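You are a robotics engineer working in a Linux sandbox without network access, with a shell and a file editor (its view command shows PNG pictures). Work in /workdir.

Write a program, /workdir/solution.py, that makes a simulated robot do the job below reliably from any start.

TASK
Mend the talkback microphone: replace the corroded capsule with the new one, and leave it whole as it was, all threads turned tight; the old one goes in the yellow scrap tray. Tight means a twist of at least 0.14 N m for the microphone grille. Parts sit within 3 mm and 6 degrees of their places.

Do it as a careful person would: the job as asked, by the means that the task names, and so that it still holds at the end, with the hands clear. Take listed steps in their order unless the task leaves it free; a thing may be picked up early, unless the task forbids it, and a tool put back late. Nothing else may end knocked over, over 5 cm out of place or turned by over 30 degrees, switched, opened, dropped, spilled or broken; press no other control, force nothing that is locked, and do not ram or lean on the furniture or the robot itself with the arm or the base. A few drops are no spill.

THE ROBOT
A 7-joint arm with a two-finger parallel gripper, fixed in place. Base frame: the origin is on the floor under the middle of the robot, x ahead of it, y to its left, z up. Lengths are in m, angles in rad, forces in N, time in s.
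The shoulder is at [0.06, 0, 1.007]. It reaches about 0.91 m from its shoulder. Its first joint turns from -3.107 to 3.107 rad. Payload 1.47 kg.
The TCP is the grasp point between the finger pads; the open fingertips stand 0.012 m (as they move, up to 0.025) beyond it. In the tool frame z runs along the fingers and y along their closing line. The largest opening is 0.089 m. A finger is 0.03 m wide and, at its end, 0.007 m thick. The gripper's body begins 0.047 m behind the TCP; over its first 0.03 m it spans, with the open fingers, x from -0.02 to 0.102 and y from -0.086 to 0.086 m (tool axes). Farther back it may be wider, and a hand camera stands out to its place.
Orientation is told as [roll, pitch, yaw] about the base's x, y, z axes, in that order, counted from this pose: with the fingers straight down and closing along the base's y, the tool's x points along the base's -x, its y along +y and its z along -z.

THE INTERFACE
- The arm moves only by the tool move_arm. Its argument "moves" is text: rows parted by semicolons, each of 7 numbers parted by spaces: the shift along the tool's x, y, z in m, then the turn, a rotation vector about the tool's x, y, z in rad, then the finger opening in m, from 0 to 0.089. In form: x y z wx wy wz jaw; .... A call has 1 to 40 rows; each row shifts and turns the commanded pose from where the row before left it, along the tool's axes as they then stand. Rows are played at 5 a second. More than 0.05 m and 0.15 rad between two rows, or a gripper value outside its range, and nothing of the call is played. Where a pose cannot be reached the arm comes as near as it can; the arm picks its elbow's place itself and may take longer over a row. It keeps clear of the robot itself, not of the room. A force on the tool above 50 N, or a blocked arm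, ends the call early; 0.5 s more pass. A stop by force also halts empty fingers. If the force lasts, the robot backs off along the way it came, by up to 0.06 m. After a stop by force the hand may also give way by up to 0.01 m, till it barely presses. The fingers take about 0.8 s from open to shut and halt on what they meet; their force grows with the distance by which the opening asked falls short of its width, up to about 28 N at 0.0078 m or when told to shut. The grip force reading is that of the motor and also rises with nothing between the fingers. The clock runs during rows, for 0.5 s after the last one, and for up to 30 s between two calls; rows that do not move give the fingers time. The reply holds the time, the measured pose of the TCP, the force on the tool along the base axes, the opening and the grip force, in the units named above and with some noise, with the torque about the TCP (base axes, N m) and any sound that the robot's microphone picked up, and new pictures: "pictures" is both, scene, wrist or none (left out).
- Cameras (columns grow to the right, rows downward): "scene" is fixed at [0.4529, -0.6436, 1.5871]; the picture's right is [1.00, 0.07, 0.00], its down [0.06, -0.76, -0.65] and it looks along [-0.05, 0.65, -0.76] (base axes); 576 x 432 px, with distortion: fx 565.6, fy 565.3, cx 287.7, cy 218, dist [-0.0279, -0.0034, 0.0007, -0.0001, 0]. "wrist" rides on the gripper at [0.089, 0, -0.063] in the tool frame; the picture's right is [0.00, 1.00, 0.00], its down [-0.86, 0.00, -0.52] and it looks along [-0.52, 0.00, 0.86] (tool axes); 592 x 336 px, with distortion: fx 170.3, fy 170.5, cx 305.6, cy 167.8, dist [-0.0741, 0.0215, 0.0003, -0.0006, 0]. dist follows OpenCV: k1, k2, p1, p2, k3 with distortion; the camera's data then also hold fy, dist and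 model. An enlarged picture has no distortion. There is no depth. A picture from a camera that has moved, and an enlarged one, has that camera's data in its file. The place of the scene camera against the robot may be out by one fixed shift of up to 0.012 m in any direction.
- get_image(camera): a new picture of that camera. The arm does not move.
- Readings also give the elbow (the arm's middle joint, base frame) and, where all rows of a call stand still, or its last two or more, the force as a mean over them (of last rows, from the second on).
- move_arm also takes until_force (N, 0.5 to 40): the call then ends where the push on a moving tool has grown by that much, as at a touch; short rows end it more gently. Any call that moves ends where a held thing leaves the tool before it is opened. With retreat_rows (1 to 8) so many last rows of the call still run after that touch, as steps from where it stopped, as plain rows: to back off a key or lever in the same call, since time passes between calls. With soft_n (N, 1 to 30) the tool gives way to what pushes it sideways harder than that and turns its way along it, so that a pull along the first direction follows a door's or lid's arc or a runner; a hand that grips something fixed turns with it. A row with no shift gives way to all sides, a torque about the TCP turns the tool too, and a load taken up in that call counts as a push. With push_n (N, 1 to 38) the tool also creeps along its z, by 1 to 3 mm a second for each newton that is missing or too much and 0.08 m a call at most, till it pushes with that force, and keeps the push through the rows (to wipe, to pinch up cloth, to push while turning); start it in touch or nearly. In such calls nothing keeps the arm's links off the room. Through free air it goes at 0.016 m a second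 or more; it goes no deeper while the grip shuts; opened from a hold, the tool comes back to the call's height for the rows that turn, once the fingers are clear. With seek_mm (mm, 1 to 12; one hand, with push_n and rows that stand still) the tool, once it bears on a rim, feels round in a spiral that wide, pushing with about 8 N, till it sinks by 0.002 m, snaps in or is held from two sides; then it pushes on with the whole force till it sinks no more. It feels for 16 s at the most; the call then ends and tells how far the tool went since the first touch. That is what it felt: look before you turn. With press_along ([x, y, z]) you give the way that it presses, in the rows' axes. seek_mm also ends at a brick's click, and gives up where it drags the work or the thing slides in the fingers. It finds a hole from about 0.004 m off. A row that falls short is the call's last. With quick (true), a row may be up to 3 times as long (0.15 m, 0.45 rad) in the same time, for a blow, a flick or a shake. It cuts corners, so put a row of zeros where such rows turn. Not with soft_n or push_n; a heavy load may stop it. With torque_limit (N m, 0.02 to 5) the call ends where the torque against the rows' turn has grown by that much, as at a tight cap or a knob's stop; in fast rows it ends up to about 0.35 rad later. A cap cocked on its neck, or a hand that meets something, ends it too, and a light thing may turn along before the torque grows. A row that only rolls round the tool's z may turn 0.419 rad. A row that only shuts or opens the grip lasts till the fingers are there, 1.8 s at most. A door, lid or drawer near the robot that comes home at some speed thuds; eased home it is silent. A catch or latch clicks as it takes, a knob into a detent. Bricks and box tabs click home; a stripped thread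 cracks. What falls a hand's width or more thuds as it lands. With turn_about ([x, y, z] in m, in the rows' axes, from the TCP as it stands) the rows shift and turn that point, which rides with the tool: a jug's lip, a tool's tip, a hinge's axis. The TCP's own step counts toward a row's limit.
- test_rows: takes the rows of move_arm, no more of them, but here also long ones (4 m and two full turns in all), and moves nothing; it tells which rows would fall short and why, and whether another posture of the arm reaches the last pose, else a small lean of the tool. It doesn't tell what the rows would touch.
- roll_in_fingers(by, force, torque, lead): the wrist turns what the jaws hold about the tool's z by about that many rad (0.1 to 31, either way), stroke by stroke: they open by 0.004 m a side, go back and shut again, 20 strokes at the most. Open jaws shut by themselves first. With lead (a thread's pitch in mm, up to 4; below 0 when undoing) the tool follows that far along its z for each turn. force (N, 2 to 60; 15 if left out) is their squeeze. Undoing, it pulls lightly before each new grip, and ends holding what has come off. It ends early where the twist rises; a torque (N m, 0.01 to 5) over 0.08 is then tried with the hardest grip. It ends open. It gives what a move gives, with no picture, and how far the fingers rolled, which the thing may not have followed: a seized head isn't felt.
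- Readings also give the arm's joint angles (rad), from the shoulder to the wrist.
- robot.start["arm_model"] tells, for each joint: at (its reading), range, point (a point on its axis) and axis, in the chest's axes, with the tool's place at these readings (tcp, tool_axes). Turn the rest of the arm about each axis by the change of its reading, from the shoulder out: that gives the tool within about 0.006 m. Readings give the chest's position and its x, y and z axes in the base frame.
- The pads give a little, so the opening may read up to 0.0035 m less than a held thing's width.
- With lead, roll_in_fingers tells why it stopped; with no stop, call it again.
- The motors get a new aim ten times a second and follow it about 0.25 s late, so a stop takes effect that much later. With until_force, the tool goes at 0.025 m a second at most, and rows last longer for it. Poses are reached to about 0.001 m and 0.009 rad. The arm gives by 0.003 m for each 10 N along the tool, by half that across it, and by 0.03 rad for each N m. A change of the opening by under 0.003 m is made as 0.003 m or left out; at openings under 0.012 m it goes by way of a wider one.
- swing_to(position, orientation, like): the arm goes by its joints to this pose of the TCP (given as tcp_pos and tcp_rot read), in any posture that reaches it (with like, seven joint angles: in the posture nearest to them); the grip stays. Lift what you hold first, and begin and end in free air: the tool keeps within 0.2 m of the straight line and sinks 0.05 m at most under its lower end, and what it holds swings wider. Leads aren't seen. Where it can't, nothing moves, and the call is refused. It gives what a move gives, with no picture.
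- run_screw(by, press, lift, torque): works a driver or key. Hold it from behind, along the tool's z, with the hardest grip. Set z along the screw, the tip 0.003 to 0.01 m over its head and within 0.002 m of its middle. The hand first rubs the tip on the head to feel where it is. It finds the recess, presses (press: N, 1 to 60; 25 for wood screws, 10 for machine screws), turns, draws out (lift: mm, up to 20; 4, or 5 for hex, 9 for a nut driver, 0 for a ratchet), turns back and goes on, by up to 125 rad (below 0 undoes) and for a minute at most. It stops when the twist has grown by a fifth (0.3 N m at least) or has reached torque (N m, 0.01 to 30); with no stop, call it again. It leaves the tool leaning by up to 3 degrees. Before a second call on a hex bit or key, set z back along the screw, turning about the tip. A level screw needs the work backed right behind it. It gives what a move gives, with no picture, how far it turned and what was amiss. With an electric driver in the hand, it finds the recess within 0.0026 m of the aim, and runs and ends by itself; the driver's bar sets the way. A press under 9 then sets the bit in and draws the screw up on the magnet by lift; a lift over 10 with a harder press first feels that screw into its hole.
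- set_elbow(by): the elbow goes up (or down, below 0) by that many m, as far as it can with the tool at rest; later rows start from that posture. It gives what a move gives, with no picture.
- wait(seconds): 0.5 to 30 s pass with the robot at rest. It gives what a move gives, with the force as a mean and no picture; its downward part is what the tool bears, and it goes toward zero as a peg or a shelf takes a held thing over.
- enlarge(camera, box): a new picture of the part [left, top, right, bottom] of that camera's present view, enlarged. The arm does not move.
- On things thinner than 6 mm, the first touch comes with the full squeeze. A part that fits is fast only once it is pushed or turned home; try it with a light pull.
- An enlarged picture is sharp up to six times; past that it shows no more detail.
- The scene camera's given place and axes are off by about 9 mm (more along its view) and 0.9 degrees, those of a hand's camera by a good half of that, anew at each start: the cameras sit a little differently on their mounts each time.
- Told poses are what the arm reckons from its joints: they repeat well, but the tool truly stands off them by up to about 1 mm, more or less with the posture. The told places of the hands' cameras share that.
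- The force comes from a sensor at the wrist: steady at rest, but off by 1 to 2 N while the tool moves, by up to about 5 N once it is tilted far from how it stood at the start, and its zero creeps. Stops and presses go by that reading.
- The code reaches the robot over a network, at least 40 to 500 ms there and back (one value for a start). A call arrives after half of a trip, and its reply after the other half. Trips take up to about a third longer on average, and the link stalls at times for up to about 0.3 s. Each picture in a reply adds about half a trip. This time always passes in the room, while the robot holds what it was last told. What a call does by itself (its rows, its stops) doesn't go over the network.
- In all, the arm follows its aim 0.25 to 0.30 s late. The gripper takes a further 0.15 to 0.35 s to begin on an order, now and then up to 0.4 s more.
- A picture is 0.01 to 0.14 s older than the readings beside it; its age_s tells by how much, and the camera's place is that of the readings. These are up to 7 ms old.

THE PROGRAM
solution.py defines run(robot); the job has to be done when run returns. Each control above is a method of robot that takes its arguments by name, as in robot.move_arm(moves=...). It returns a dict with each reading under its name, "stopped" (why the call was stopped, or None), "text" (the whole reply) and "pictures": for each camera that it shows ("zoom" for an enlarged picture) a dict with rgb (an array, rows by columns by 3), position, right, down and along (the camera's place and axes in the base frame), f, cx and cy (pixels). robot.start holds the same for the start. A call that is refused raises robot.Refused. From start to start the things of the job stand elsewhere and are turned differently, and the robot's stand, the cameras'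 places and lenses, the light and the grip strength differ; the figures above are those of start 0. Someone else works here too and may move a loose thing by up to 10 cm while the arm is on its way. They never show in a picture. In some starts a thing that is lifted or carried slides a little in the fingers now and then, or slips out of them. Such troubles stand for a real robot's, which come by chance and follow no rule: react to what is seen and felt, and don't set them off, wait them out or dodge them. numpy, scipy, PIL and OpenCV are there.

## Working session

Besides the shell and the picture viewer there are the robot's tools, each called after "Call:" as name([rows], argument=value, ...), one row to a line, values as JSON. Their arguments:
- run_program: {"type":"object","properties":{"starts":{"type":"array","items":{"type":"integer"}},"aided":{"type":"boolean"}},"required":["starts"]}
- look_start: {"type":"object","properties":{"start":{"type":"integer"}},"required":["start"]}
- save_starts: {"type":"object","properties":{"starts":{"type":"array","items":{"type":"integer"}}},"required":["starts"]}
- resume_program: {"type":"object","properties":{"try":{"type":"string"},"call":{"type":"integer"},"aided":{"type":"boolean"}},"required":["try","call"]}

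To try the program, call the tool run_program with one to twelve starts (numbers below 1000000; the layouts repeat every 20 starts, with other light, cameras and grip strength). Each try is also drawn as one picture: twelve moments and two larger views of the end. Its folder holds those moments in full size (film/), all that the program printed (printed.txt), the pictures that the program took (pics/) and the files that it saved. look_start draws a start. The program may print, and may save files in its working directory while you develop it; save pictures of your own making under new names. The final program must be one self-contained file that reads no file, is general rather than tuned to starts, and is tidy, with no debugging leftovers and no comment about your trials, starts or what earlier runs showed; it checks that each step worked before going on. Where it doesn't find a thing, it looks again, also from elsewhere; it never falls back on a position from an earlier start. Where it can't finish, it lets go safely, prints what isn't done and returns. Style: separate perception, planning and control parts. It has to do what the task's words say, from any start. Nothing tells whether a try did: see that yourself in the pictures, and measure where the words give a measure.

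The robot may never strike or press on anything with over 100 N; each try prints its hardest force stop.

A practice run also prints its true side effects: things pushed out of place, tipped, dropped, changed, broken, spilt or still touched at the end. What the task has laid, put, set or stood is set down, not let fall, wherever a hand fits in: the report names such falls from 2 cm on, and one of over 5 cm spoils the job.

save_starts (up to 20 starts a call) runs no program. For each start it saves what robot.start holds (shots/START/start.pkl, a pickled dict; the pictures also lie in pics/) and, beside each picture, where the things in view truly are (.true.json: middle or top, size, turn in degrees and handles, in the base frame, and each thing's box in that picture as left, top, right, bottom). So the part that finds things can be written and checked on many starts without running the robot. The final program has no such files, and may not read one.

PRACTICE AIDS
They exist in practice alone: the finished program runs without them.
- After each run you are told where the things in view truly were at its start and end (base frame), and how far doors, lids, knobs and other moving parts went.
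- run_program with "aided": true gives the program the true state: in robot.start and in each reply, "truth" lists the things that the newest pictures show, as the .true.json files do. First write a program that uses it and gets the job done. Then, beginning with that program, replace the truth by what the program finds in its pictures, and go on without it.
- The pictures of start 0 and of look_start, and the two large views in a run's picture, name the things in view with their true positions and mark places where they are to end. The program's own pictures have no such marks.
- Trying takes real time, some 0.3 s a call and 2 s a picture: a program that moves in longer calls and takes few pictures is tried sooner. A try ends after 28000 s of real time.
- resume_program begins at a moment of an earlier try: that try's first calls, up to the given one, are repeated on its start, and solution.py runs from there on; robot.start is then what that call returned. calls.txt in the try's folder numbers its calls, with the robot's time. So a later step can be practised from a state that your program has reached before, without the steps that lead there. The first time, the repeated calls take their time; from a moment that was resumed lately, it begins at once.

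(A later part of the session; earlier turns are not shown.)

```bash
cd /workdir && for f in dev/p[0-2]_*.py; do echo "#### $f"; cat $f; done
```

```text
#### dev/p0_head.py
"""Mends the talkback microphone.

The grille is unscrewed and the foam liner lifted off, the corroded capsule goes into the scrap
tray, the new capsule is pressed home, and liner and grille go back on, the grille turned tight.

The file has four parts: the things, perception, planning and control; the job is at its end.
Lengths are in m, angles in rad, forces in N, all in the robot's base frame unless noted.
"""
from collections import namedtuple
from contextlib import suppress
from itertools import combinations

import cv2
import numpy as np
from scipy.spatial.transform import Rotation

X, Y, UP = np.eye(3)


def unit(vector):
    return vector / np.maximum(np.linalg.norm(vector, axis=-1, keepdims=True), 1e-12)


def turn(vector):
    """The matrix of a rotation vector."""
    return Rotation.from_rotvec(vector).as_matrix()


def wrap(angle):
    return (angle + np.pi) % (2 * np.pi) - np.pi


def heading(angle):
    return np.array([np.cos(angle), np.sin(angle), 0.0])


def bearing(vector):
    return np.arctan2(vector[1], vector[0])


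def at_height(point, height):
    return np.array([point[0], point[1], height])


def level_distance(a, b):
    return np.linalg.norm((np.asarray(a) - b)[..., :2], axis=-1)


def grid(half, step):
    """Level offsets that fill a disc."""
    line = np.arange(-round(half / step), round(half / step) + 1) * step
    points = np.stack(np.meshgrid(line, line, [0.0]), -1).reshape(-1, 3)
    return points[np.linalg.norm(points, axis=1) <= half + 1e-9]


class Pose(namedtuple("Pose", "point axes")):
    """A frame: its origin, and its axes as the columns of a matrix."""

    @property
    def axis(self):
        return self.axes[:, 2]

    @property
    def lean(self):
        return np.arccos(np.clip(self.axis[2], -1, 1))

    def place(self, points):
        return self.point + np.asarray(points) @ self.axes.T

    def local(self, points):
        return (np.asarray(points) - self.point) @ self.axes

    def carry(self, other):
        """Where a pose that is given in this frame stands."""
        return Pose(self.place(other.point), self.axes @ other.axes)

    def inverse(self):
        return Pose(-self.point @ self.axes, self.axes.T)

    def shifted(self, offset):
        return Pose(self.point + offset, self.axes)


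def upright(point):
    return Pose(np.array(point, float), np.eye(3))

#### dev/p1_things.py

# ---------------------------------------------------------------------------------------------
# The things
# ---------------------------------------------------------------------------------------------

# Colours as tints: brightness, redness and yellowness against those of the bench's wood.
# Chrome mirrors the bench.
WOOD = CHROME = (0.0, 0.0, 0.0)
TEAL = (-0.18, -1.22, -0.52)
BLACK = (-0.58, -0.20, -0.16)
ORANGE = (-0.18, 0.90, 0.57)
MAROON = (-0.80, 1.55, 0.75)
SHADE = (-1.00, -0.25, -0.30)
MESH = (-0.12, -0.55, -0.45)
YELLOW = (-0.11, 0.06, 1.20)
GOLD = (-0.02, 0.04, 0.75)
BRASS = (-0.20, 0.22, 0.72)
RUST = (-0.65, 1.30, 0.80)
TARNISH = (-0.16, 0.05, 0.03)


class Solid:
    """A solid about the z axis. Its profile runs from foot to top in rows of radius (mm), height (mm)
    and the colour of the band that follows. It is round unless a section scales the radius by angle."""

    SECTORS = 72

    def __init__(self, profile, section=np.ones_like):
        self.profile, self.section = profile, section
        knots, colours = [], []
        for (r0, z0, colour), (r1, z1, _) in zip(profile, profile[1:]):
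            pieces = int(np.ceil(np.hypot(r1 - r0, z1 - z0) / 2.5))
            knots += list(np.linspace((r0, z0), (r1, z1), pieces, endpoint=False))
            colours += [colour] * pieces
        self.knots = np.array(knots + [profile[-1][:2]]) / 1000
        self.colours = np.array(colours)
        self.radius, self.height = self.knots.max(0)
        angles = np.arange(self.SECTORS) * 2 * np.pi / self.SECTORS
        self.corners = self._spin(angles)
        self.rims = self._spin(angles + np.pi / self.SECTORS)
        self.faces = (self.rims[1:] + self.rims[:-1]) / 2
        self.around = np.roll(self.corners, -1, 1) - self.corners
        self.normals = unit(np.cross(unit(self.around[1:] + self.around[:-1]), np.diff(self.rims, axis=0)))
        self.hull = self.corners[:, ::6].reshape(-1, 3)

    def _spin(self, angles):
        r, z = self.knots[:, :1] * self.section(angles), self.knots[:, 1:]
        return np.stack(np.broadcast_arrays(r * np.cos(angles), r * np.sin(angles), z), -1)

    def middle(self, pose):
        return pose.place(UP * self.height / 2)

    def contains(self, points, skin=0.0):
        """Which points lie deeper than skin inside."""
        x, y, z = np.moveaxis(points, -1, 0)
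        girth = np.interp(z, self.knots[1:-1, 1], self.knots[1:-1, 0]) * self.section(np.arctan2(y, x))
        return (z > skin) & (z < self.height - skin) & (np.hypot(x, y) < girth - skin)

    def blocks(self, starts, directions, skin=0.0004):
        """Which rays run through the solid."""
        steps = np.arange(0.002, 1.5 * np.hypot(self.height, 2 * self.radius), 0.002)
        return self.contains(starts[:, None] + directions[:, None] * steps[:, None], skin).any(1)

    def facing(self, eye):
        return np.einsum("kjc,kjc->kj", self.normals, eye - self.faces) > 0

    def edges(self, eye, ground):
        """The outline against a ground and the colour borders seen from eye, in the solid's frame: points,
        their tangents, a point on the inner side of each, and the inner and the outer colour."""
        seen = self.facing(eye)
        colour = np.broadcast_to(self.colours[:, None], self.faces.shape)
        rims = (self.rims[1:-1], self.around[1:-1], lambda a: a[:-1], lambda a: a[1:])
        seams = ((self.corners[1:] + self.corners[:-1]) / 2, np.diff(self.corners, axis=0),
                 lambda a: np.roll(a, 1, 1), lambda a: a)
        found = []
        for points, tangents, one, other in (rims, seams):
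            border = one(seen) & other(seen) & (one(colour) != other(colour)).any(-1)
            for inner, outer, pick in ((one, other, border | one(seen) & ~other(seen)),
                                       (other, one, other(seen) & ~one(seen))):
                beyond = np.where(border[pick][:, None], outer(colour)[pick], ground)
                inside = inner(self.faces)[pick] - 0.002 * inner(self.normals)[pick] * ~border[pick][:, None]
                found.append((points[pick], tangents[pick], inside, inner(colour)[pick], beyond, border[pick]))
        points, tangents, inside, inner, outer, border = (np.concatenate(a) for a in zip(*found))
        sight = unit(eye - points)
        keep = (np.linalg.norm(inner - outer, axis=1) > 0.3) & (np.linalg.norm(np.cross(unit(tangents), sight), axis=1) > 0.3)
        keep &= ~self.blocks(points, sight) & (border | ~self.blocks(points, -sight))
        return points[keep], tangents[keep], inside[keep], inner[keep], outer[keep]


def capsule(side, face):
    return Solid([(0, 0, BLACK), (12, 0, BLACK), (12, 7.4, side), (12, 27.4, BLACK), (12, 30.8, BLACK),
                  (10, 30.8, face), (0, 30.8, face)])


NEW, OLD = capsule(CHROME, GOLD), capsule(RUST, TARNISH)
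LINER = Solid([(0, 0, MAROON), (13.7, 0, ORANGE), (18.4, 0, ORANGE), (18.4, 31.4, ORANGE), (15.9, 36.4, ORANGE),
               (8.5, 38.5, ORANGE), (0, 38.5, ORANGE)])
GRILLE = Solid([(0, 0, SHADE), (21, 0, CHROME), (24.7, 0, CHROME), (24.7, 10.1, MESH), (25.6, 21, MESH),
                (26.6, 24.7, CHROME), (27.2, 24.7, CHROME), (27.2, 28.7, MESH), (26.4, 34, MESH),
                (24.4, 44.5, MESH), (17.7, 53, MESH), (8, 56, MESH), (0, 57.2, MESH)])

BODY = [(0, 0, TEAL), (57.8, 0, TEAL), (57.8, 9.8, TEAL), (52, 11, TEAL), (7.5, 24, TEAL), (7.5, 59, TEAL),
        (9.6, 59, TEAL), (17.7, 73, TEAL), (24.3, 108, TEAL), (24.3, 118, TEAL)]
THREAD = [(20.8, 118, BRASS), (20.8, 125, BRASS)]
PEG = [(5.1, 125, BLACK), (5.1, 131, BLACK), (4.5, 132, BLACK), (0, 132, BLACK)]
SHOULDER, DECK = 0.118, 0.125


def topped(below, part, height):
    """The microphone with a part on it."""
    side = [row for row in part.profile if row[1] > 0 or row[0] == max(r for r, z, _ in part.profile if z == 0)]
    return Solid(below + [(r, z + 1000 * height, colour) for r, z, colour in side])


BARE = Solid(BODY + THREAD + PEG)
WITH_OLD, WITH_NEW, WITH_LINER = (topped(BODY + THREAD, part, DECK) for part in (OLD, NEW, LINER))
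WHOLE = topped(BODY, GRILLE, SHOULDER)
TRAY_FLOOR = 0.004
TRAY = Solid([(0, 0, YELLOW), (43, 0, YELLOW), (44, 25, YELLOW), (41, 25, YELLOW), (40, 4, YELLOW), (0, 4, YELLOW)],
             lambda a: (np.cos(a) ** 8 / 1.11 ** 8 + np.sin(a) ** 8) ** -0.125)


def rest(solid, axes):
    """The solid turned so, with its middle over the origin and its lowest point on the level."""
    pose = Pose(np.zeros(3), axes)
    return pose.shifted(-at_height(solid.middle(pose), pose.place(solid.corners)[..., 2].min()))


def toppled(solid, leans):
    """The poses of a solid tipped over by each of the leans, and on its head."""
    sideways = [turn(UP * yaw) @ turn(Y * lean) for lean in leans for yaw in np.arange(24) * np.pi / 12]
    return [rest(solid, axes) for axes in sideways + [turn(Y * np.pi)]]


class Thing:
    """A thing of the job and its last known pose. `stress` weighs the three tints by how well they
    give it away; `standing` and `lying` are the ways in which it may rest on the bench."""

    def __init__(self, name, solid, stress=(1, 1, 1), standing=None, lying=()):
        self.name, self.solid, self.stress = name, solid, np.array(stress, np.float32)
        self.standing, self.lying = standing or [upright((0, 0, 0))], list(lying)
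        self.pose = None

    @property
    def middle(self):
        return self.solid.middle(self.pose)

    @property
    def hull(self):
        return self.pose.place(self.solid.hull)


class Part(Thing):
    """A part of the microphone. Seated, its top is at the height `top` above the bench; without it,
    the microphone ends at the height `below`."""

    def __init__(self, name, solid, seat, below, stress=(1, 1, 1), soft=False, domed=False):
        super().__init__(name, solid, stress, lying=toppled(solid, np.radians([90, 120, 150] if domed else [90])))
        self.top, self.below, self.soft = seat + solid.height, below, soft
        self.width = 2 * solid.radius

#### dev/p2_see.py

# ---------------------------------------------------------------------------------------------
# Perception
# ---------------------------------------------------------------------------------------------

BENCH_LEVELS = np.arange(0.65, 1.0, 0.08)
TINT = np.array([[1 / 6, 1 / 6, 1 / 6], [3, -3, 0], [0, 1.5, -1.5]], np.float32)


def fingertip(opening):
    """How far the fingertips stand beyond the TCP."""
    return 0.025 - 0.013 * (opening / 0.089) ** 2


class Camera:
    """What is learnt about a camera: the error of its mount and how the bench's wood looks in it."""

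    def __init__(self):
        self.mount = upright((0, 0, 0))
        self.wood = np.array([165.0, 125.0, 80.0])


class View:
    """A picture, the camera that took it and, in `hidden`, the pixels that are of no use.
    `ground` is the colour that things in it stand out against, None where there is no telling."""

    def __init__(self, picture, camera):
        self.camera = camera
        self.rgb = np.asarray(picture["rgb"], np.float32)
        self.told = Pose(np.array(picture["position"], float),
                         np.array([picture[key] for key in ("right", "down", "along")], float).T)
        self.focal = np.array([picture["f"], picture.get("fy") or picture["f"]])
        self.centre = np.array([picture["cx"], picture["cy"]])
        self.lens = np.zeros(5) if picture.get("dist") is None else np.array(picture["dist"], float)
        self.size = np.array(self.rgb.shape[1::-1])
        self.hidden = np.zeros(self.rgb.shape[:2], np.uint8)
        self.ground = WOOD
        self._tints = {}

    @property
    def eye(self):
        return self.told.carry(self.camera.mount)

    def project(self, points, eye=None):
        """The pixels of points; those behind the camera fall far outside the picture."""
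        local = (eye or self.eye).local(points)
        x, y = np.moveaxis(local[..., :2] / np.maximum(local[..., 2:], 1e-4), -1, 0)
        k1, k2, p1, p2, k3 = self.lens
        rr = np.minimum(x * x + y * y, 6.0)
        scale = 1 + rr * (k1 + rr * (k2 + rr * k3))
        bent = np.stack([x * scale + 2 * p1 * x * y + p2 * (rr + 2 * x * x),
                         y * scale + 2 * p2 * x * y + p1 * (rr + 2 * y * y)], -1)
        return np.where(local[..., 2:] > 1e-4, np.clip(bent * self.focal + self.centre, -1e4, 1e4), -1e4)

    def on_level(self, pixels, height):
        """Where the rays of pixels meet a level plane; far off where they do not."""
        matrix = np.array([[self.focal[0], 0, self.centre[0]], [0, self.focal[1], self.centre[1]], [0, 0, 1]])
        flat = cv2.undistortPoints(np.array(pixels, float).reshape(-1, 1, 2), matrix, self.lens)[:, 0]
        rays = np.c_[flat, np.ones(len(flat))] @ self.eye.axes.T
        return self.eye.point + rays * ((height - self.eye.point[2]) / np.minimum(rays[:, 2:], -1e-3))

    def scale(self, point):
        """Pixels per m at a point."""
        return self.focal[0] / max(self.eye.local(point)[2], 0.02)

    def tints(self, blur=0.7):
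        blur = max(0.7, round(blur * 2) / 2)
        key = (blur, *self.camera.wood)
        if key not in self._tints:
            ratio = (cv2.GaussianBlur(self.rgb, (0, 0), blur) + 4) / (self.camera.wood + 4)
            self._tints[key] = (np.log(ratio) @ TINT.T).astype(np.float32)
        return self._tints[key]

    def shows(self, pixels):
        """Which pixels lie in the picture and are not hidden."""
        inside = ((pixels >= 1) & (pixels <= self.size - 2)).all(-1)
        return inside & (sample(self.hidden, pixels, cv2.INTER_NEAREST) == 0)

    def hide(self, points, margin=0.001):
        """Hides what lies behind the hull of the points."""
        points = np.reshape(points, (-1, 3))
        points = points[self.eye.local(points)[:, 2] > 0.01]
        if len(points) >= 3:
            hull = cv2.convexHull(self.project(points).round().astype(np.int32))
            cv2.fillConvexPoly(self.hidden, hull, 1)
            cv2.polylines(self.hidden, [hull], True, 1, 1 + int(2 * margin * self.scale(points.mean(0))))

    def hide_microphone(self, pose):
        base = WHOLE.hull[:, 2] < 0.025
        self.hide(pose.place(WHOLE.hull[base]))
        self.hide(pose.place(WHOLE.hull[~base]), 0.003)

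    def hide_fingers(self, tool, opening):
        tip, pad = fingertip(opening), opening / 2
        for side in (-1, 1):
            for front, back, thick in ((tip, tip - 0.02, 0.007), (tip - 0.014, -0.045, 0.016)):
                self.hide(tool.place([(x, side * y, z) for x in (-0.015, 0.015) for y in (pad, pad + thick)
                                      for z in (front, back)]))
< truncated lines 349-363 >
...t from the inner colour to the outer."""
    points, tangents, inside, inner, outer = solid.edges(pose.local(view.eye.point), view.ground or WOOD)
    pixels = view.project(pose.place(points))
    along = unit(view.project(pose.place(points + 0.01 * tangents)) - pixels)
    normals = along[:, ::-1] * [1, -1]
    normals *= np.sign(np.sum(normals * (pixels - view.project(pose.place(inside))), 1))[:, None]
    return Outline(points, pixels, normals, inner, outer)


def contrast(inner_tints, outer_tints, expected):
    """How much of the expected step in colour is there: 1 for all of it."""
    return np.sum((inner_tints - outer_tints) * expected, -1) / np.sum(expected ** 2, -1)


def find_edges(solid, pose, view, reach):
    """Looks for each edge of the solid within reach of where it should be. Gives the outline,
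    how far off each edge was found (in pixels), and a weight for it."""
    edge = outline(solid, pose, view)
    if not len(edge.points):
        return edge, np.zeros(0), np.zeros(0)
    scale = view.scale(pose.place(edge.points).mean(0))
    step = max(0.5, reach * scale / 20)
    gap = max(2, round(0.0007 * scale / step))
    count = int(np.ceil(reach * scale / step)) + 1
    offsets = np.arange(-count - gap, count + gap + 1) * step
    probes = edge.pixels[:, None] + edge.normals[:, None] * offsets[:, None]
    tints, usable = sample(view.tints(0.0004 * scale), probes), view.shows(probes)
    strength = contrast(tints[:, :-2 * gap], tints[:, 2 * gap:], (edge.inner - edge.outer)[:, None])
    if view.ground is None:
        strength = np.linalg.norm(tints[:, :-2 * gap] - tints[:, 2 * gap:], axis=-1) / 0.5
    strength *= usable[:, :-2 * gap] & usable[:, 2 * gap:]
    offsets = offsets[gap:-gap]
    best = 1 + np.argmax((np.minimum(strength, 0.6 + 0.4 * strength) * (1 - 0.5 * (offsets / offsets[-1]) ** 2))[:, 1:-1], 1)
    before, peak, after = (strength[np.arange(len(best)), best + i] for i in (-1, 0, 1))
    shift = np.clip((before - after) / np.minimum(2 * (before + after - 2 * peak), -1e-6), -1, 1)
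    weight = np.clip((peak - 0.15) / 0.35, 0, 1) * (before > 0) * (after > 0)
    shown = usable[:, count] & usable[:, count + 2 * gap]
    return Outline(*(a[shown] for a in edge)), (offsets[best] + shift * step)[shown], weight[shown]


Fit = namedtuple("Fit", "pose match edges")


def align(solid, pose, views, slack, frame=np.eye(3), reach=0.004, mount_slack=None):
    """Fits a solid to its edges in the views. The slack tells how far it may be expected to shift
    along and turn about the frame's axes. With mount_slack the camera's mount is fitted too."""
    camera = views[0].camera
    mount = camera.mount
    slack = np.r_[slack, np.zeros(6) if mount_slack is None else mount_slack]
    free = np.flatnonzero(slack)
    pivot = solid.middle(pose)

    def unpack(values):
        change = np.zeros(12)
        change[free] = values * slack[free]
        axes = turn(frame @ change[3:6]) @ pose.axes
        moved = Pose(pivot + frame @ change[:3] - axes[:, 2] * solid.height / 2, axes)
        return moved, mount.carry(Pose(change[6:9], turn(change[9:])))

    def misses(values):
        moved, tried = unpack(values)
        return np.concatenate([
            (np.sum((view.project(moved.place(edge.points), view.told.carry(tried)) - edge.pixels) * edge.normals, 1)
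             - offsets) / view.scale(pivot) for view, (edge, offsets, _) in zip(views, found)])

    values = np.zeros(len(free))
    for span in np.maximum(reach * 0.6 ** np.arange(6), 0.001):
        moved, camera.mount = unpack(values)
        found = [find_edges(solid, moved, view, span) for view in views]
        weight = np.concatenate([weights for _, _, weights in found])
        if len(weight) < 12:
            return Fit(pose, 0.0, 0)
        for _ in range(4):
            miss = misses(values)
            slope = np.stack([(misses(values + 0.01 * step) - miss) / 0.01 for step in np.eye(len(free))], 1)
            trust = weight / (1 + (miss / (0.25 * span)) ** 2) ** 2 / 0.001 ** 2
            values -= np.linalg.solve(slope.T @ (slope * trust[:, None]) + np.eye(len(free)),
                                      slope.T @ (trust * miss) + values)
    moved, camera.mount = unpack(values)
    return Fit(moved, np.mean(weight * (np.abs(misses(values)) < 0.0007)), len(weight))


def bare_wood(view):
    """Which pixels show the bench: large patches of its colour."""
    light, red, yellow = np.moveaxis(view.tints(1.0), -1, 0)
    wood = (light > -0.45) & (light < 0.25) & (np.hypot(red - 0.04, yellow - 0.07) < 0.33) & (view.hidden == 0)
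    wood = cv2.morphologyEx(wood.astype(np.uint8), cv2.MORPH_OPEN, np.ones((5, 5), np.uint8))
    _, patches, sizes, _ = cv2.connectedComponentsWithStats(wood)
    return wood * (sizes[patches, cv2.CC_STAT_AREA] > 0.015 * wood.size)


def level_grid(centre, half, cell):
    line = np.arange(-round(half / cell), round(half / cell) + 1) * cell
    return centre + np.stack(np.meshgrid(line, line, [0.0], indexing="ij"), -1)[:, :, 0]


def suspects(solid, view, centre, half, count):
    """Places round the centre, on its level, where something of the solid's size has wood about it."""
    places = level_grid(centre, half, solid.radius / 5)
    pixels = view.project(places + UP * min(solid.height / 2, 0.02))
    shown = view.shows(pixels).astype(np.float32)

    def mean(values, spread):
        return (cv2.GaussianBlur((values * shown).astype(np.float32), (0, 0), spread)
                / (cv2.GaussianBlur(shown, (0, 0), spread) + 0.05))

    light, red, yellow = np.moveaxis(sample(view.tints(), pixels), -1, 0)
    odd = np.clip(np.hypot(red, yellow) / 0.4 + np.abs(light - mean(light, 5)) / 0.15 - 0.7, 0, 1)
    score = (mean(odd, 4) - 0.9 * mean(odd, 10)) * (1.1 - mean(odd, 10)) * shown
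    peaks = (score >= cv2.dilate(score, np.ones((9, 9), np.uint8))) & (score > 0.03)
    return places[peaks][np.argsort(-score[peaks])[:count]]


def portrait(solid, pose, view, centre, zoom, half):
    """How the solid would differ from the ground, in a patch about the given pixel, at the given zoom."""
    fine = 3
    corners = ((view.project(pose.place(solid.corners)) - centre) * zoom + half + 0.5) * fine - 0.5
    ahead = np.roll(corners, -1, 1)
    quads = np.stack([corners[:-1], ahead[:-1], ahead[1:], corners[1:]], 2).round().astype(np.int32)
    seen = solid.facing(pose.local(view.eye.point))
    patch = np.zeros(((2 * half + 1) * fine,) * 2 + (3,), np.float32)
    for band, colour in enumerate(solid.colours - view.ground):
        cv2.fillPoly(patch, list(quads[band, seen[band]]), colour.tolist())
    patch = cv2.resize(patch, (2 * half + 1,) * 2, interpolation=cv2.INTER_AREA)
    return cv2.GaussianBlur(patch, (0, 0), max(0.8, 1.0 * zoom))


def sweep(thing, view, poses, place, play):
    """Slides each pose over the bench within play of a place. Gives the best likeness, up to 1, and its pose."""
    solid, poses = thing.solid, [pose.shifted(place) for pose in poses]
    middle = solid.middle(poses[0])
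    centre, scale = view.project(middle), view.scale(middle)
    zoom = 14 / (solid.radius * scale)
    half = int(1.3 * zoom * max(np.abs(view.project(pose.place(solid.hull)) - centre).max() for pose in poses[::3])) + 1
    margin = int(play * scale * zoom) + 1
    if half > 100:
        return 0.0, poses[0]
    pixels = centre + level_grid(0, half + margin, 1)[..., 1::-1] / zoom
    seen = (sample(view.tints(0.8 / zoom), pixels) - np.float32(view.ground)) * view.shows(pixels)[..., None] * thing.stress
    best = (0.0, poses[0])
    for pose in poses:
        model = portrait(solid, pose, view, centre, zoom, half) * thing.stress
        energy = np.sum((model - model.mean((0, 1))) ** 2) + 1e-6
        gain = cv2.matchTemplate(seen, model, cv2.TM_CCOEFF) / energy
        likeness = cv2.matchTemplate(seen, model, cv2.TM_CCOEFF_NORMED) * np.clip(gain / 0.6, 0, 1)
        _, score, _, peak = cv2.minMaxLoc(likeness)
        if score > best[0]:
            start, end = view.on_level([centre, centre + (np.array(peak) - margin) / zoom], solid.middle(pose)[2])
            best = (score, pose.shifted(end - start))
    return best


def candidates(thing, view, centre, half, poses, count=8):
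    """Scored guesses at where the thing is in a wide view, the best first."""
    guesses = [sweep(thing, view, poses, place, 0.012 + thing.solid.radius / 3)
               for place in suspects(thing.solid, view, centre, half, count)]
    return sorted(guesses, key=lambda guess: -guess[0])


def refine(solid, pose, view):
    """Fits a solid that rests on the bench. It may swivel if it is toppled, and rock if it is on its dome."""
    swivel, rock = 0.2 * (pose.lean > 1), 0.15 * (pose.lean > 1.7)
    return align(solid, pose, [view], [0.004, 0.004, 0, rock, rock, swivel])


def recognise(thing, view, place, play):
    """How a thing rests near a place, from a close view: a score, up to 1, and the pose."""
    def refined(score, pose):
        fit = refine(thing.solid, pose, view)
        return (score + fit.match) / 2, fit.pose

    standing = sweep(thing, view, thing.standing, place, play)
    if not thing.lying:
        return standing
    standing = refined(*standing)
    if standing[0] > 0.85:
        return standing
    lying = sorted((sweep(thing, view, [pose], place, play) for pose in thing.lying), key=lambda guess: -guess[0])
    return max([standing] + [refined(*guess) for guess in lying[:24]], key=lambda guess: guess[0])


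def in_fingers(solid, pose, tool, view):
    """Fits a held solid that may have slid down from its pose, or tipped between the pads."""
    view.ground = None
    frame = np.c_[np.cross(tool.axes[:, 1], UP), tool.axes[:, 1], UP]
    return max((align(solid, pose.shifted(-drop * UP), [view], [0.0007, 0, 0.003, 0, 0.08, 0], frame, 0.003)
                for drop in np.arange(-0.003, 0.034, 0.003)), key=lambda fit: fit.match)


def wood_around(views, foot):
    """The colour of the bench round the microphone's base."""
    ring = foot + np.array([r * heading(a) for r in (0.075, 0.09, 0.105) for a in np.arange(0, 2 * np.pi, 0.1)])
    return np.median(np.concatenate([sample(v.rgb, v.project(ring))[v.shows(v.project(ring))] for v in views]), 0)


def spot_microphone(microphone, view):
    """Tries the microphone on each spot that is less red than its surroundings, with the bench at
    several levels. Gives the best likeness and its pose."""
    red = view.tints()[..., 1] * (view.hidden == 0)
    guesses = [(0.0, None)]
    for spread in (6, 13):
        spot = cv2.GaussianBlur(red, (0, 0), 2.5 * spread) - cv2.GaussianBlur(red, (0, 0), spread)
        peaks = spot >= cv2.dilate(spot, np.ones((2 * spread + 1,) * 2, np.uint8))
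        for pixel in np.argwhere(peaks)[np.argsort(-spot[peaks])[:6], ::-1]:
            places = [view.on_level([pixel], level + 0.015)[0] - 0.015 * UP for level in BENCH_LEVELS]
            guesses += [sweep(microphone, view, microphone.standing, place, 0.04) for place in places
                        if level_distance(place, 0) < 1.0]
    return max(guesses, key=lambda guess: guess[0])


def crossing(lines):
    """The point nearest to lines that are each given by two points."""
    across = [np.eye(3) - np.outer(unit(b - a), unit(b - a)) for a, b in lines]
    return np.linalg.lstsq(sum(across), sum(m @ a for m, (a, _) in zip(across, lines)), rcond=None)[0]


def pinpoint(lines):
    """Where the best pair of scored sight lines meets at a fair angle, or None."""
    for _, *pair in sorted(((a[0] + b[0], a[1:], b[1:]) for a, b in combinations(lines, 2)), key=lambda row: -row[0]):
        point = crossing(pair)
        rays = [unit(end - start) for start, end in pair]
        if (np.linalg.norm(np.cross(*rays)) > 0.15 and BENCH_LEVELS[0] - 0.1 < point[2] < BENCH_LEVELS[-1] + 0.1
                and np.linalg.norm(np.cross(point - pair[0][0], rays[0])) < 0.025):
            return point
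    return None


def is_bare(view, place, radius):
    """Whether a view leaves no doubt that a disc on the bench is bare."""
    pixels = view.project(place + grid(radius, 0.004))
    pixels = pixels[view.shows(pixels)]
    return len(pixels) == 0 or sample(bare_wood(view), pixels, cv2.INTER_NEAREST).mean() > 0.8


class Chart:
    """The bench round a point, in cells: how high something may stand on each, and which are bare.
    A ray that ends on wood has crossed only free space."""

    CELL, HALF, LAYER, LAYERS = 0.005, 0.55, 0.015, 14

    def __init__(self, centre):
        self.centre = centre
        self.cells = level_grid(centre, self.HALF, self.CELL)
        self.ceiling = np.full(self.cells.shape[:2], self.LAYER * self.LAYERS)
        self.looks, self.votes = np.zeros((2,) + self.ceiling.shape)

    def index(self, points):
        cells = np.round(((points - self.centre)[..., :2] + self.HALF) / self.CELL).astype(int)
        return tuple(np.moveaxis(np.clip(cells, 0, len(self.cells) - 1), -1, 0))

    def add(self, view):
        wood = bare_wood(view)
        near = level_distance(self.cells, view.eye.point) < 0.5
        for height in np.arange(self.LAYERS) * self.LAYER:
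            pixels = view.project(self.cells + height * UP)
            shown = view.shows(pixels) & near
            free = shown & (sample(wood, pixels, cv2.INTER_NEAREST) > 0)
            self.ceiling[free] = np.minimum(self.ceiling[free], height)
            if height == 0:
                self.looks += shown
                self.votes += free

    def forget(self, thing):
        """Takes a thing off the chart: loose things are kept track of by their poses."""
        under = np.zeros(self.ceiling.shape, np.uint8)
        under[self.index(thing.pose.place(thing.solid.corners))] = 1
        under = cv2.dilate(under, np.ones((7, 7), np.uint8)) > 0
        self.ceiling[under], self.looks[under], self.votes[under] = 0, 2, 2

    def doubt(self, point):
        """Marks a place as unfit to stand things on."""
        self.votes[level_distance(self.cells, point) < 0.02] = 0

    @property
    def bare(self):
        bare = ((self.votes >= 2) & (self.votes >= 0.5 * self.looks)).astype(np.uint8)
        return cv2.morphologyEx(bare, cv2.MORPH_CLOSE, np.ones((2, 2), np.uint8)) > 0

    def heights(self, things):
        """The heights with these things on the bench. The gap between robot and bench is free."""
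        reach = level_distance(self.cells, 0)
        sector = ((np.arctan2(self.cells[..., 1], self.cells[..., 0]) + np.pi) / 0.05).astype(int)
        edge = np.full(sector.max() + 1, np.inf)
        np.minimum.at(edge, sector[self.bare], reach[self.bare])
        heights = np.where(np.isfinite(edge[sector]) & (reach < edge[sector] + 0.02), 0, self.ceiling)
        for thing in things:
            points = thing.pose.place(thing.solid.corners).reshape(-1, 3)
            np.maximum.at(heights, self.index(points), points[:, 2] - self.centre[2])
        return heights
```

```bash
cd /workdir && for f in dev/p[3-4]_*.py; do echo "#### $f"; cat $f; done
```

```text
#### dev/p3_plan.py


# ---------------------------------------------------------------------------------------------
# Planning
# ---------------------------------------------------------------------------------------------

ARM_ROOT = np.array([0.06, 0.0, 1.007])
FINGERS_DOWN = np.diag([-1.0, 1.0, -1.0])
PITCHES = (0.0, 0.35, -0.35, 0.7, 1.0)
TIP_GAP = 0.0035


def hand(point, yaw, pitch=0.0):
    """A pose of the tool. A pitch above zero raises the camera."""
    return Pose(np.array(point, float), turn(UP * yaw) @ turn(Y * pitch) @ FINGERS_DOWN)


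def attitude(tool):
    """The yaw and the pitch of the tool."""
    return wrap(bearing(tool.axes[:, 1]) - np.pi / 2), np.arcsin(tool.axes[2, 0])


def yaw_for(point, wrist):
    """The yaw over a point at which the last joint stands at about the angle `wrist`."""
    return bearing(point - ARM_ROOT) + np.pi - wrist


def in_reach(tool):
    arm = tool.point - 0.247 * tool.axis - ARM_ROOT
    along = arm @ tool.axis
    return np.hypot(along, np.linalg.norm(arm - along * tool.axis) - 0.076) < 0.641


def drawn_in(tool):
    """The pose, brought toward the robot as far as it takes to reach it."""
    while not in_reach(tool) and level_distance(tool.point, ARM_ROOT) > 0.2:
        tool = tool.shifted(-0.002 * heading(bearing(tool.point - ARM_ROOT)))
    return tool


def descent(tool, height):
    """The way down to a pose from a height: upright, or along the edge of the arm's reach."""
    rise = max(height - tool.point[2], 0.0)
    return [drawn_in(tool.shifted(UP * z)) for z in np.linspace(rise, 0, int(np.ceil(rise / 0.02)) + 1)]


def crossover(start, wrist, goal):
    """The way between two poses in free air, turning the way round that the last joint has room for."""
    (yaw, pitch), (goal_yaw, goal_pitch) = attitude(start), attitude(goal)
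    swing = wrap(bearing(goal.point - ARM_ROOT) - bearing(start.point - ARM_ROOT))
    spin = min(wrap(goal_yaw - yaw) + 2 * np.pi * np.arange(-1, 2), key=lambda spin: abs(wrist + swing - spin))
    count = int(max(np.linalg.norm(goal.point - start.point) / 0.025, (abs(spin) + abs(goal_pitch - pitch)) / 0.13)) + 1
    return [drawn_in(hand(start.point + share * (goal.point - start.point), yaw + share * spin,
                          pitch + share * (goal_pitch - pitch))) for share in np.arange(1, count + 1) / count]


def hand_points(opening):
    """Points on the outside of the fingers, knuckles, body, camera and wrist, in the tool's frame."""
    pad, tip = opening / 2, fingertip(opening)
    blocks = [((-0.015, 0.015), (pad, pad + 0.007), (tip, tip - 0.014)),
              ((-0.015, 0, 0.015), (pad + 0.016,), (tip - 0.02, -0.02)),
              ((-0.018, 0.018), (pad + 0.02, pad + 0.042), (-0.04, -0.07)),
              ((-0.035, 0, 0.035), (0, 0.03, 0.06), (-0.07, -0.11)),
              ((0.04, 0.07, 0.102), (0, 0.025), (-0.047, -0.08, -0.12)),
              ((-0.06,), (0, 0.03), (-0.08, -0.12)),
              ((-0.05, 0, 0.05), (0, 0.05), (-0.16, -0.2, -0.25, -0.3))]
    return np.array([(x, side * y, z) for xs, ys, zs in blocks for x in xs for y in ys for z in zs for side in (-1, 1)])


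class Room:
    """How far it is, layer by layer, to whatever stands on the bench."""

    def __init__(self, chart, things):
        self.chart = chart
        heights = chart.heights(things)
        self.gaps = np.stack([self.distances(heights < layer * chart.LAYER + 0.005) for layer in range(chart.LAYERS + 1)])
        self.elbow_room = self.distances(chart.bare & (heights == 0))

    def distances(self, free):
        return cv2.distanceTransform(free.astype(np.uint8), cv2.DIST_L2, 5) * self.chart.CELL

    def clearance(self, points):
        layer = np.clip((points[..., 2] - self.chart.centre[2] - 0.006) / self.chart.LAYER, 0, self.chart.LAYERS)
        return self.gaps[(layer.astype(int), *self.chart.index(points))]

    def best(self, options, opening, height):
        """Of tool poses with their costs, the cheapest once cramped ways down are charged for."""
        points = hand_points(opening)

        def price(option):
            gaps = np.minimum(self.clearance(np.array([pose.place(points) for pose in descent(option[1], height)])), 0.04)
            brushes, bumps = gaps.min() < 0.004, gaps[:, points[:, 2] < -0.01].min() < 0.004
            return (option[0] + 30 * (0.04 - gaps.min()) + 100 * (0.04 - gaps.mean()) + 0.7 * (gaps.min() < 0.008)
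                    + 10 * brushes + 60 * bumps)

        options = [option for option in options if in_reach(option[1].shifted(0.025 * UP))]
        return min(options, key=price)[1] if options else None

    def quarter_turn(self, tool, wrist, opening):
        """A quarter turn about the tool's axis that the hand and the last joint have room for, or None."""
        for angle in np.array([-1, 1]) * np.copysign(np.pi / 2, wrist):
            swept = [tool.place(hand_points(opening) @ turn(UP * share * angle).T) for share in np.linspace(0, 1, 7)]
            if abs(wrist + angle) < 2.7 and self.clearance(np.array(swept)).min() > 0.012:
                return angle
        return None

    def parking_places(self, microphone, count=4):
        """Roomy places on bare bench in easy reach, near the microphone but clear of it."""
        cells = self.chart.cells
        apart, reach = level_distance(cells, microphone), level_distance(cells, ARM_ROOT)
        merit = np.minimum(self.elbow_room, 0.08) - 0.15 * apart
        merit[(apart < 0.13) | (reach > 0.62) | (reach < 0.3) | (self.elbow_room < 0.035)] = -np.inf
        places = []
        while len(places) < count and np.isfinite(merit.max()):
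            places.append(cells[np.unravel_index(merit.argmax(), merit.shape)])
            merit[level_distance(cells, places[-1]) < 0.05] = -np.inf
        return places


def easy_yaws(point):
    """Yaws over a point with their costs, which grow toward the ends of the last joint's range."""
    return [(0.02 * wrist ** 2, yaw_for(point, wrist)) for wrist in np.linspace(-2.4, 2.4, 17)]


def viewpoint(point, microphone, side):
    """The tool over a point, with the camera to one side, so that the microphone is out of the way."""
    across = bearing(point - microphone) + side * np.pi / 2
    return drawn_in(hand(point, min(easy_yaws(point), key=lambda option: option[0] - np.cos(option[1] - across))[1]))


def righting(grip):
    """The pitch that stands a held thing most nearly upright, and the lean that is left."""
    wanted = np.arctan2(grip.axis[0], -grip.axis[2])
    pitch = np.clip(wanted, min(PITCHES), max(PITCHES))
    return pitch, abs(wanted - pitch)


def grasps(part, to_stand):
    """Deep grasps across a part that rests on the bench, with their costs. If it is to stand
    afterwards, those are cheap from which it can be stood upright."""
    floor = part.hull[:, 2].min()
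    on_end = abs(part.pose.axis[2]) > 0.98
    yaws = easy_yaws(part.middle) if on_end else [
        (3.0 * (abs(wrap(yaw_for(part.middle, yaw))) > 2.6), yaw) for yaw in bearing(part.pose.axis) + np.array([0, np.pi])]
    pad = grid(0.021, 0.003)[:, [0, 2, 1]]
    pad = pad[np.abs(pad).max(1) < 0.016] + (0, 0, fingertip(part.width) - 0.015)
    for cost, yaw in yaws:
        for pitch in PITCHES:
            tool = hand((0, 0, 0), yaw, pitch)
            tool = tool.shifted(UP * (floor + TIP_GAP - tool.place(pad)[:, 2].min()))
            low = tool.place(pad)[tool.place(pad)[:, 2] < part.middle[2] + 0.004]
            tool = tool.shifted(at_height(part.middle - low.mean(0), 0))
            lean = righting(tool.inverse().carry(part.pose))[1]
            yield cost + 2 * (pitch != 0) + abs(pitch) + 20 * to_stand * max(lean - 0.3, 0), tool


def off_walls(tool, tray):
    """A grasp in the tray, shifted toward its middle as far as the pads and a narrow opening allow."""
    limit = np.array([0.01, 0.003, 0])
    return tool.shifted(at_height(tool.axes @ np.clip(tool.local(at_height(tray, tool.point[2])), -limit, limit), 0))


def set_downs(part, grip, place, pitches):
    """Tool poses, with their costs, at which a held part or else the fingers just touch a place."""
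    for cost, yaw in easy_yaws(place):
        for pitch in pitches:
            tool = hand((0, 0, 0), yaw, pitch)
            held = tool.carry(grip)
            lowest = min(held.place(part.solid.hull)[:, 2].min(), tool.place(hand_points(part.width))[:, 2].min())
            yield cost + 3 * abs(pitch - pitches[0]), tool.shifted(place - at_height(part.solid.middle(held), lowest))


def lookouts(chart, centre, count):
    """Places over bare bench from which to look for a thing, spreading out from a centre."""
    cells = chart.cells[chart.bare & (level_distance(chart.cells, ARM_ROOT) < 0.62)
                        & (level_distance(chart.cells, ARM_ROOT) > 0.3)]
    places = []
    while len(places) < count and len(cells):
        places.append(cells[level_distance(cells, centre).argmin()])
        cells = cells[level_distance(cells, places[-1]) > 0.16]
    return places
#### dev/p4_control.py


# ---------------------------------------------------------------------------------------------
# Control
# ---------------------------------------------------------------------------------------------

WIDEST = 0.089
STILL = (0.0,) * 6


class Setback(Exception):
    """A step did not work out; it may on another try."""


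def require(condition, trouble):
    if not condition:
        raise Setback(trouble)


class Arm:
    """Moves the arm and the fingers, and keeps the newest readings."""

    def __init__(self, robot):
        self.robot = robot
        self.jaw = min(robot.start["opening"], WIDEST)
        self.sounds = ""
        self._read(robot.start)

    def _read(self, reply):
        self.tool = Pose(np.array(reply["tcp_pos"], float),
                         Rotation.from_euler("xyz", reply["tcp_rot"]).as_matrix() @ FINGERS_DOWN)
        self.lift = reply.get("mean force", reply["wrist_force"])[2]
        self.twist = reply["wrist_torque"][2]
        self.opening, self.squeeze = reply["opening"], reply["grasp_force"]
        self.shoulder, *_, self.wrist = reply["joint angles"]
        self.stop = reply["stopped"]
        self.sounds += "".join(line for line in reply["text"].splitlines() if line.startswith("heard"))

    def play(self, rows, **options):
        """Plays rows of shifts and turns, and tells whether they ran to their end."""
        for first in range(0, len(rows), 40):
            moves = "; ".join(" ".join(f"{value:.6f}" for value in (*row, self.jaw)) for row in rows[first:first + 40])
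            self._read(self.robot.move_arm(moves=moves, **options))
            if self.stop:
                return False
        return True

    def rows_along(self, path, step):
        rows, last = [], self.tool
        for pose in path:
            change = last.inverse().carry(pose)
            spin = Rotation.from_matrix(change.axes).as_rotvec()
            count = int(max(np.linalg.norm(change.point) / step, np.linalg.norm(spin) / 0.14)) + 1
            rows += [(*change.point / count @ turn(spin * i / count), *spin / count) for i in range(count)]
            last = pose
        return rows

    def follow(self, path, step):
        """Goes along a path and makes up for what is missing at its end, as it is after a press."""
        for _ in range(3):
            require(self.play(self.rows_along(path, step)), f"the arm was stopped ({self.stop})")
            path, miss = path[-1:], self.tool.inverse().carry(path[-1])
            if np.linalg.norm(miss.point) < 0.004:
                break
        require(np.linalg.norm(miss.point) < 0.012 and miss.lean < 0.1, "the arm fell short")

    def rise(self, height):
        if self.tool.point[2] < height - 0.005:
            self.follow(descent(self.tool, height)[-2::-1], 0.021)

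    def raise_elbow(self, height):
        """Swings the elbow up if it stands far out to one side, where the first joint may run out."""
        ahead = bearing(self.tool.point - ARM_ROOT)
        if abs(wrap(self.shoulder - ahead)) > 1.2:
            self.rise(height + 0.1)
            point = self.tool.point
            wrist = np.clip(wrap(yaw_for(point, attitude(self.tool)[0])), -2.4, 2.4)
            with suppress(self.robot.Refused):
                self._read(self.robot.swing_to(position=point.tolist(), orientation=[0, 0, wrap(yaw_for(point, wrist))],
                                               like=[ahead, -0.2, 0, 1.6, 0, 1.6, wrist]))

    def travel(self, goal, height):
        """Goes up to the height, across, and down to the goal."""
        self.raise_elbow(height)
        self.rise(height)
        down = descent(goal, height)
        self.follow(crossover(self.tool, self.wrist, down[0]), 0.04)
        if len(down) > 1:
            self.follow(down[1:], 0.011)

    def settle(self, goal):
        """Takes up a nearby pose exactly; the arm needs a short run-up for that."""
        for _ in range(5):
            self.follow([goal.shifted(0.004 * UP), goal], 0.006)
            if level_distance(self.tool.point, goal.point) < 0.0003:
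                break

    def lower(self, goal, force):
        """Goes down to a pose, and tells whether it touched something on the way."""
        for _ in range(3):
            before = self.tool.point[2]
            if self.play(self.rows_along(descent(goal, before)[1:] or [goal], 0.0045), until_force=force):
                return False
            if before - self.tool.point[2] < 0.001:
                break
        return True

    def nudge(self, rise=0.0, roll=0.0):
        """A small move up and about the tool's axis, then a rest to take the force."""
        self.play([(0, 0, -rise, 0, 0, roll)] + [STILL] * 3)

    def roll(self, angle, step, **options):
        """Turns about the tool's axis, clockwise from above, and tells whether it got all the way."""
        count = int(abs(angle) / step) + 1
        return self.play([(0, 0, 0, 0, 0, angle / count)] * count, **options)

    def press(self, force, **options):
        self.play([STILL] * 8, push_n=force, **options)

    def set_jaw(self, opening, **options):
        self.jaw = min(opening, WIDEST)
        if not self.play([STILL] * 2, **options):
            self.play([STILL] * 8, **options)


class Eyes:
    """Takes pictures with the two cameras."""

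    def __init__(self, robot, arm):
        self.robot, self.arm = robot, arm
        self.wrist, self.room = Camera(), Camera()
        pictures = robot.start["pictures"]
        self.first = [View(pictures["scene"], self.room), self._from_wrist(pictures["wrist"])]
        self.finder = self.first[1]
        self.seat = arm.tool.inverse().carry(self.finder.told)

    def _from_wrist(self, picture):
        view = View(picture, self.wrist)
        view.hide_fingers(self.arm.tool, self.arm.opening)
        return view

    def scene(self):
        return View(self.robot.get_image(camera="scene")["pictures"]["scene"], self.room)

    def wide(self):
        return self._from_wrist(self.robot.get_image(camera="wrist")["pictures"]["wrist"])

    def close_up(self, points, margin):
        """An enlarged picture from the wrist of some points and a margin round them."""
        eye = self.arm.tool.carry(self.seat).carry(self.wrist.mount)
        pixels = self.finder.project(points, eye)
        low, high = pixels.min(0), pixels.max(0)
        half = (high - low) / 2 + margin * self.finder.focal / np.linalg.norm(points.mean(0) - eye.point)
        half = np.clip(half, 28, self.finder.size / 2 - 1)
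        middle = np.clip((low + high) / 2, half, self.finder.size - 1 - half)
        box = [int(value) for value in (*middle - half, *middle + half)]
        return self._from_wrist(self.robot.enlarge(camera="wrist", box=box)["pictures"]["zoom"])
```

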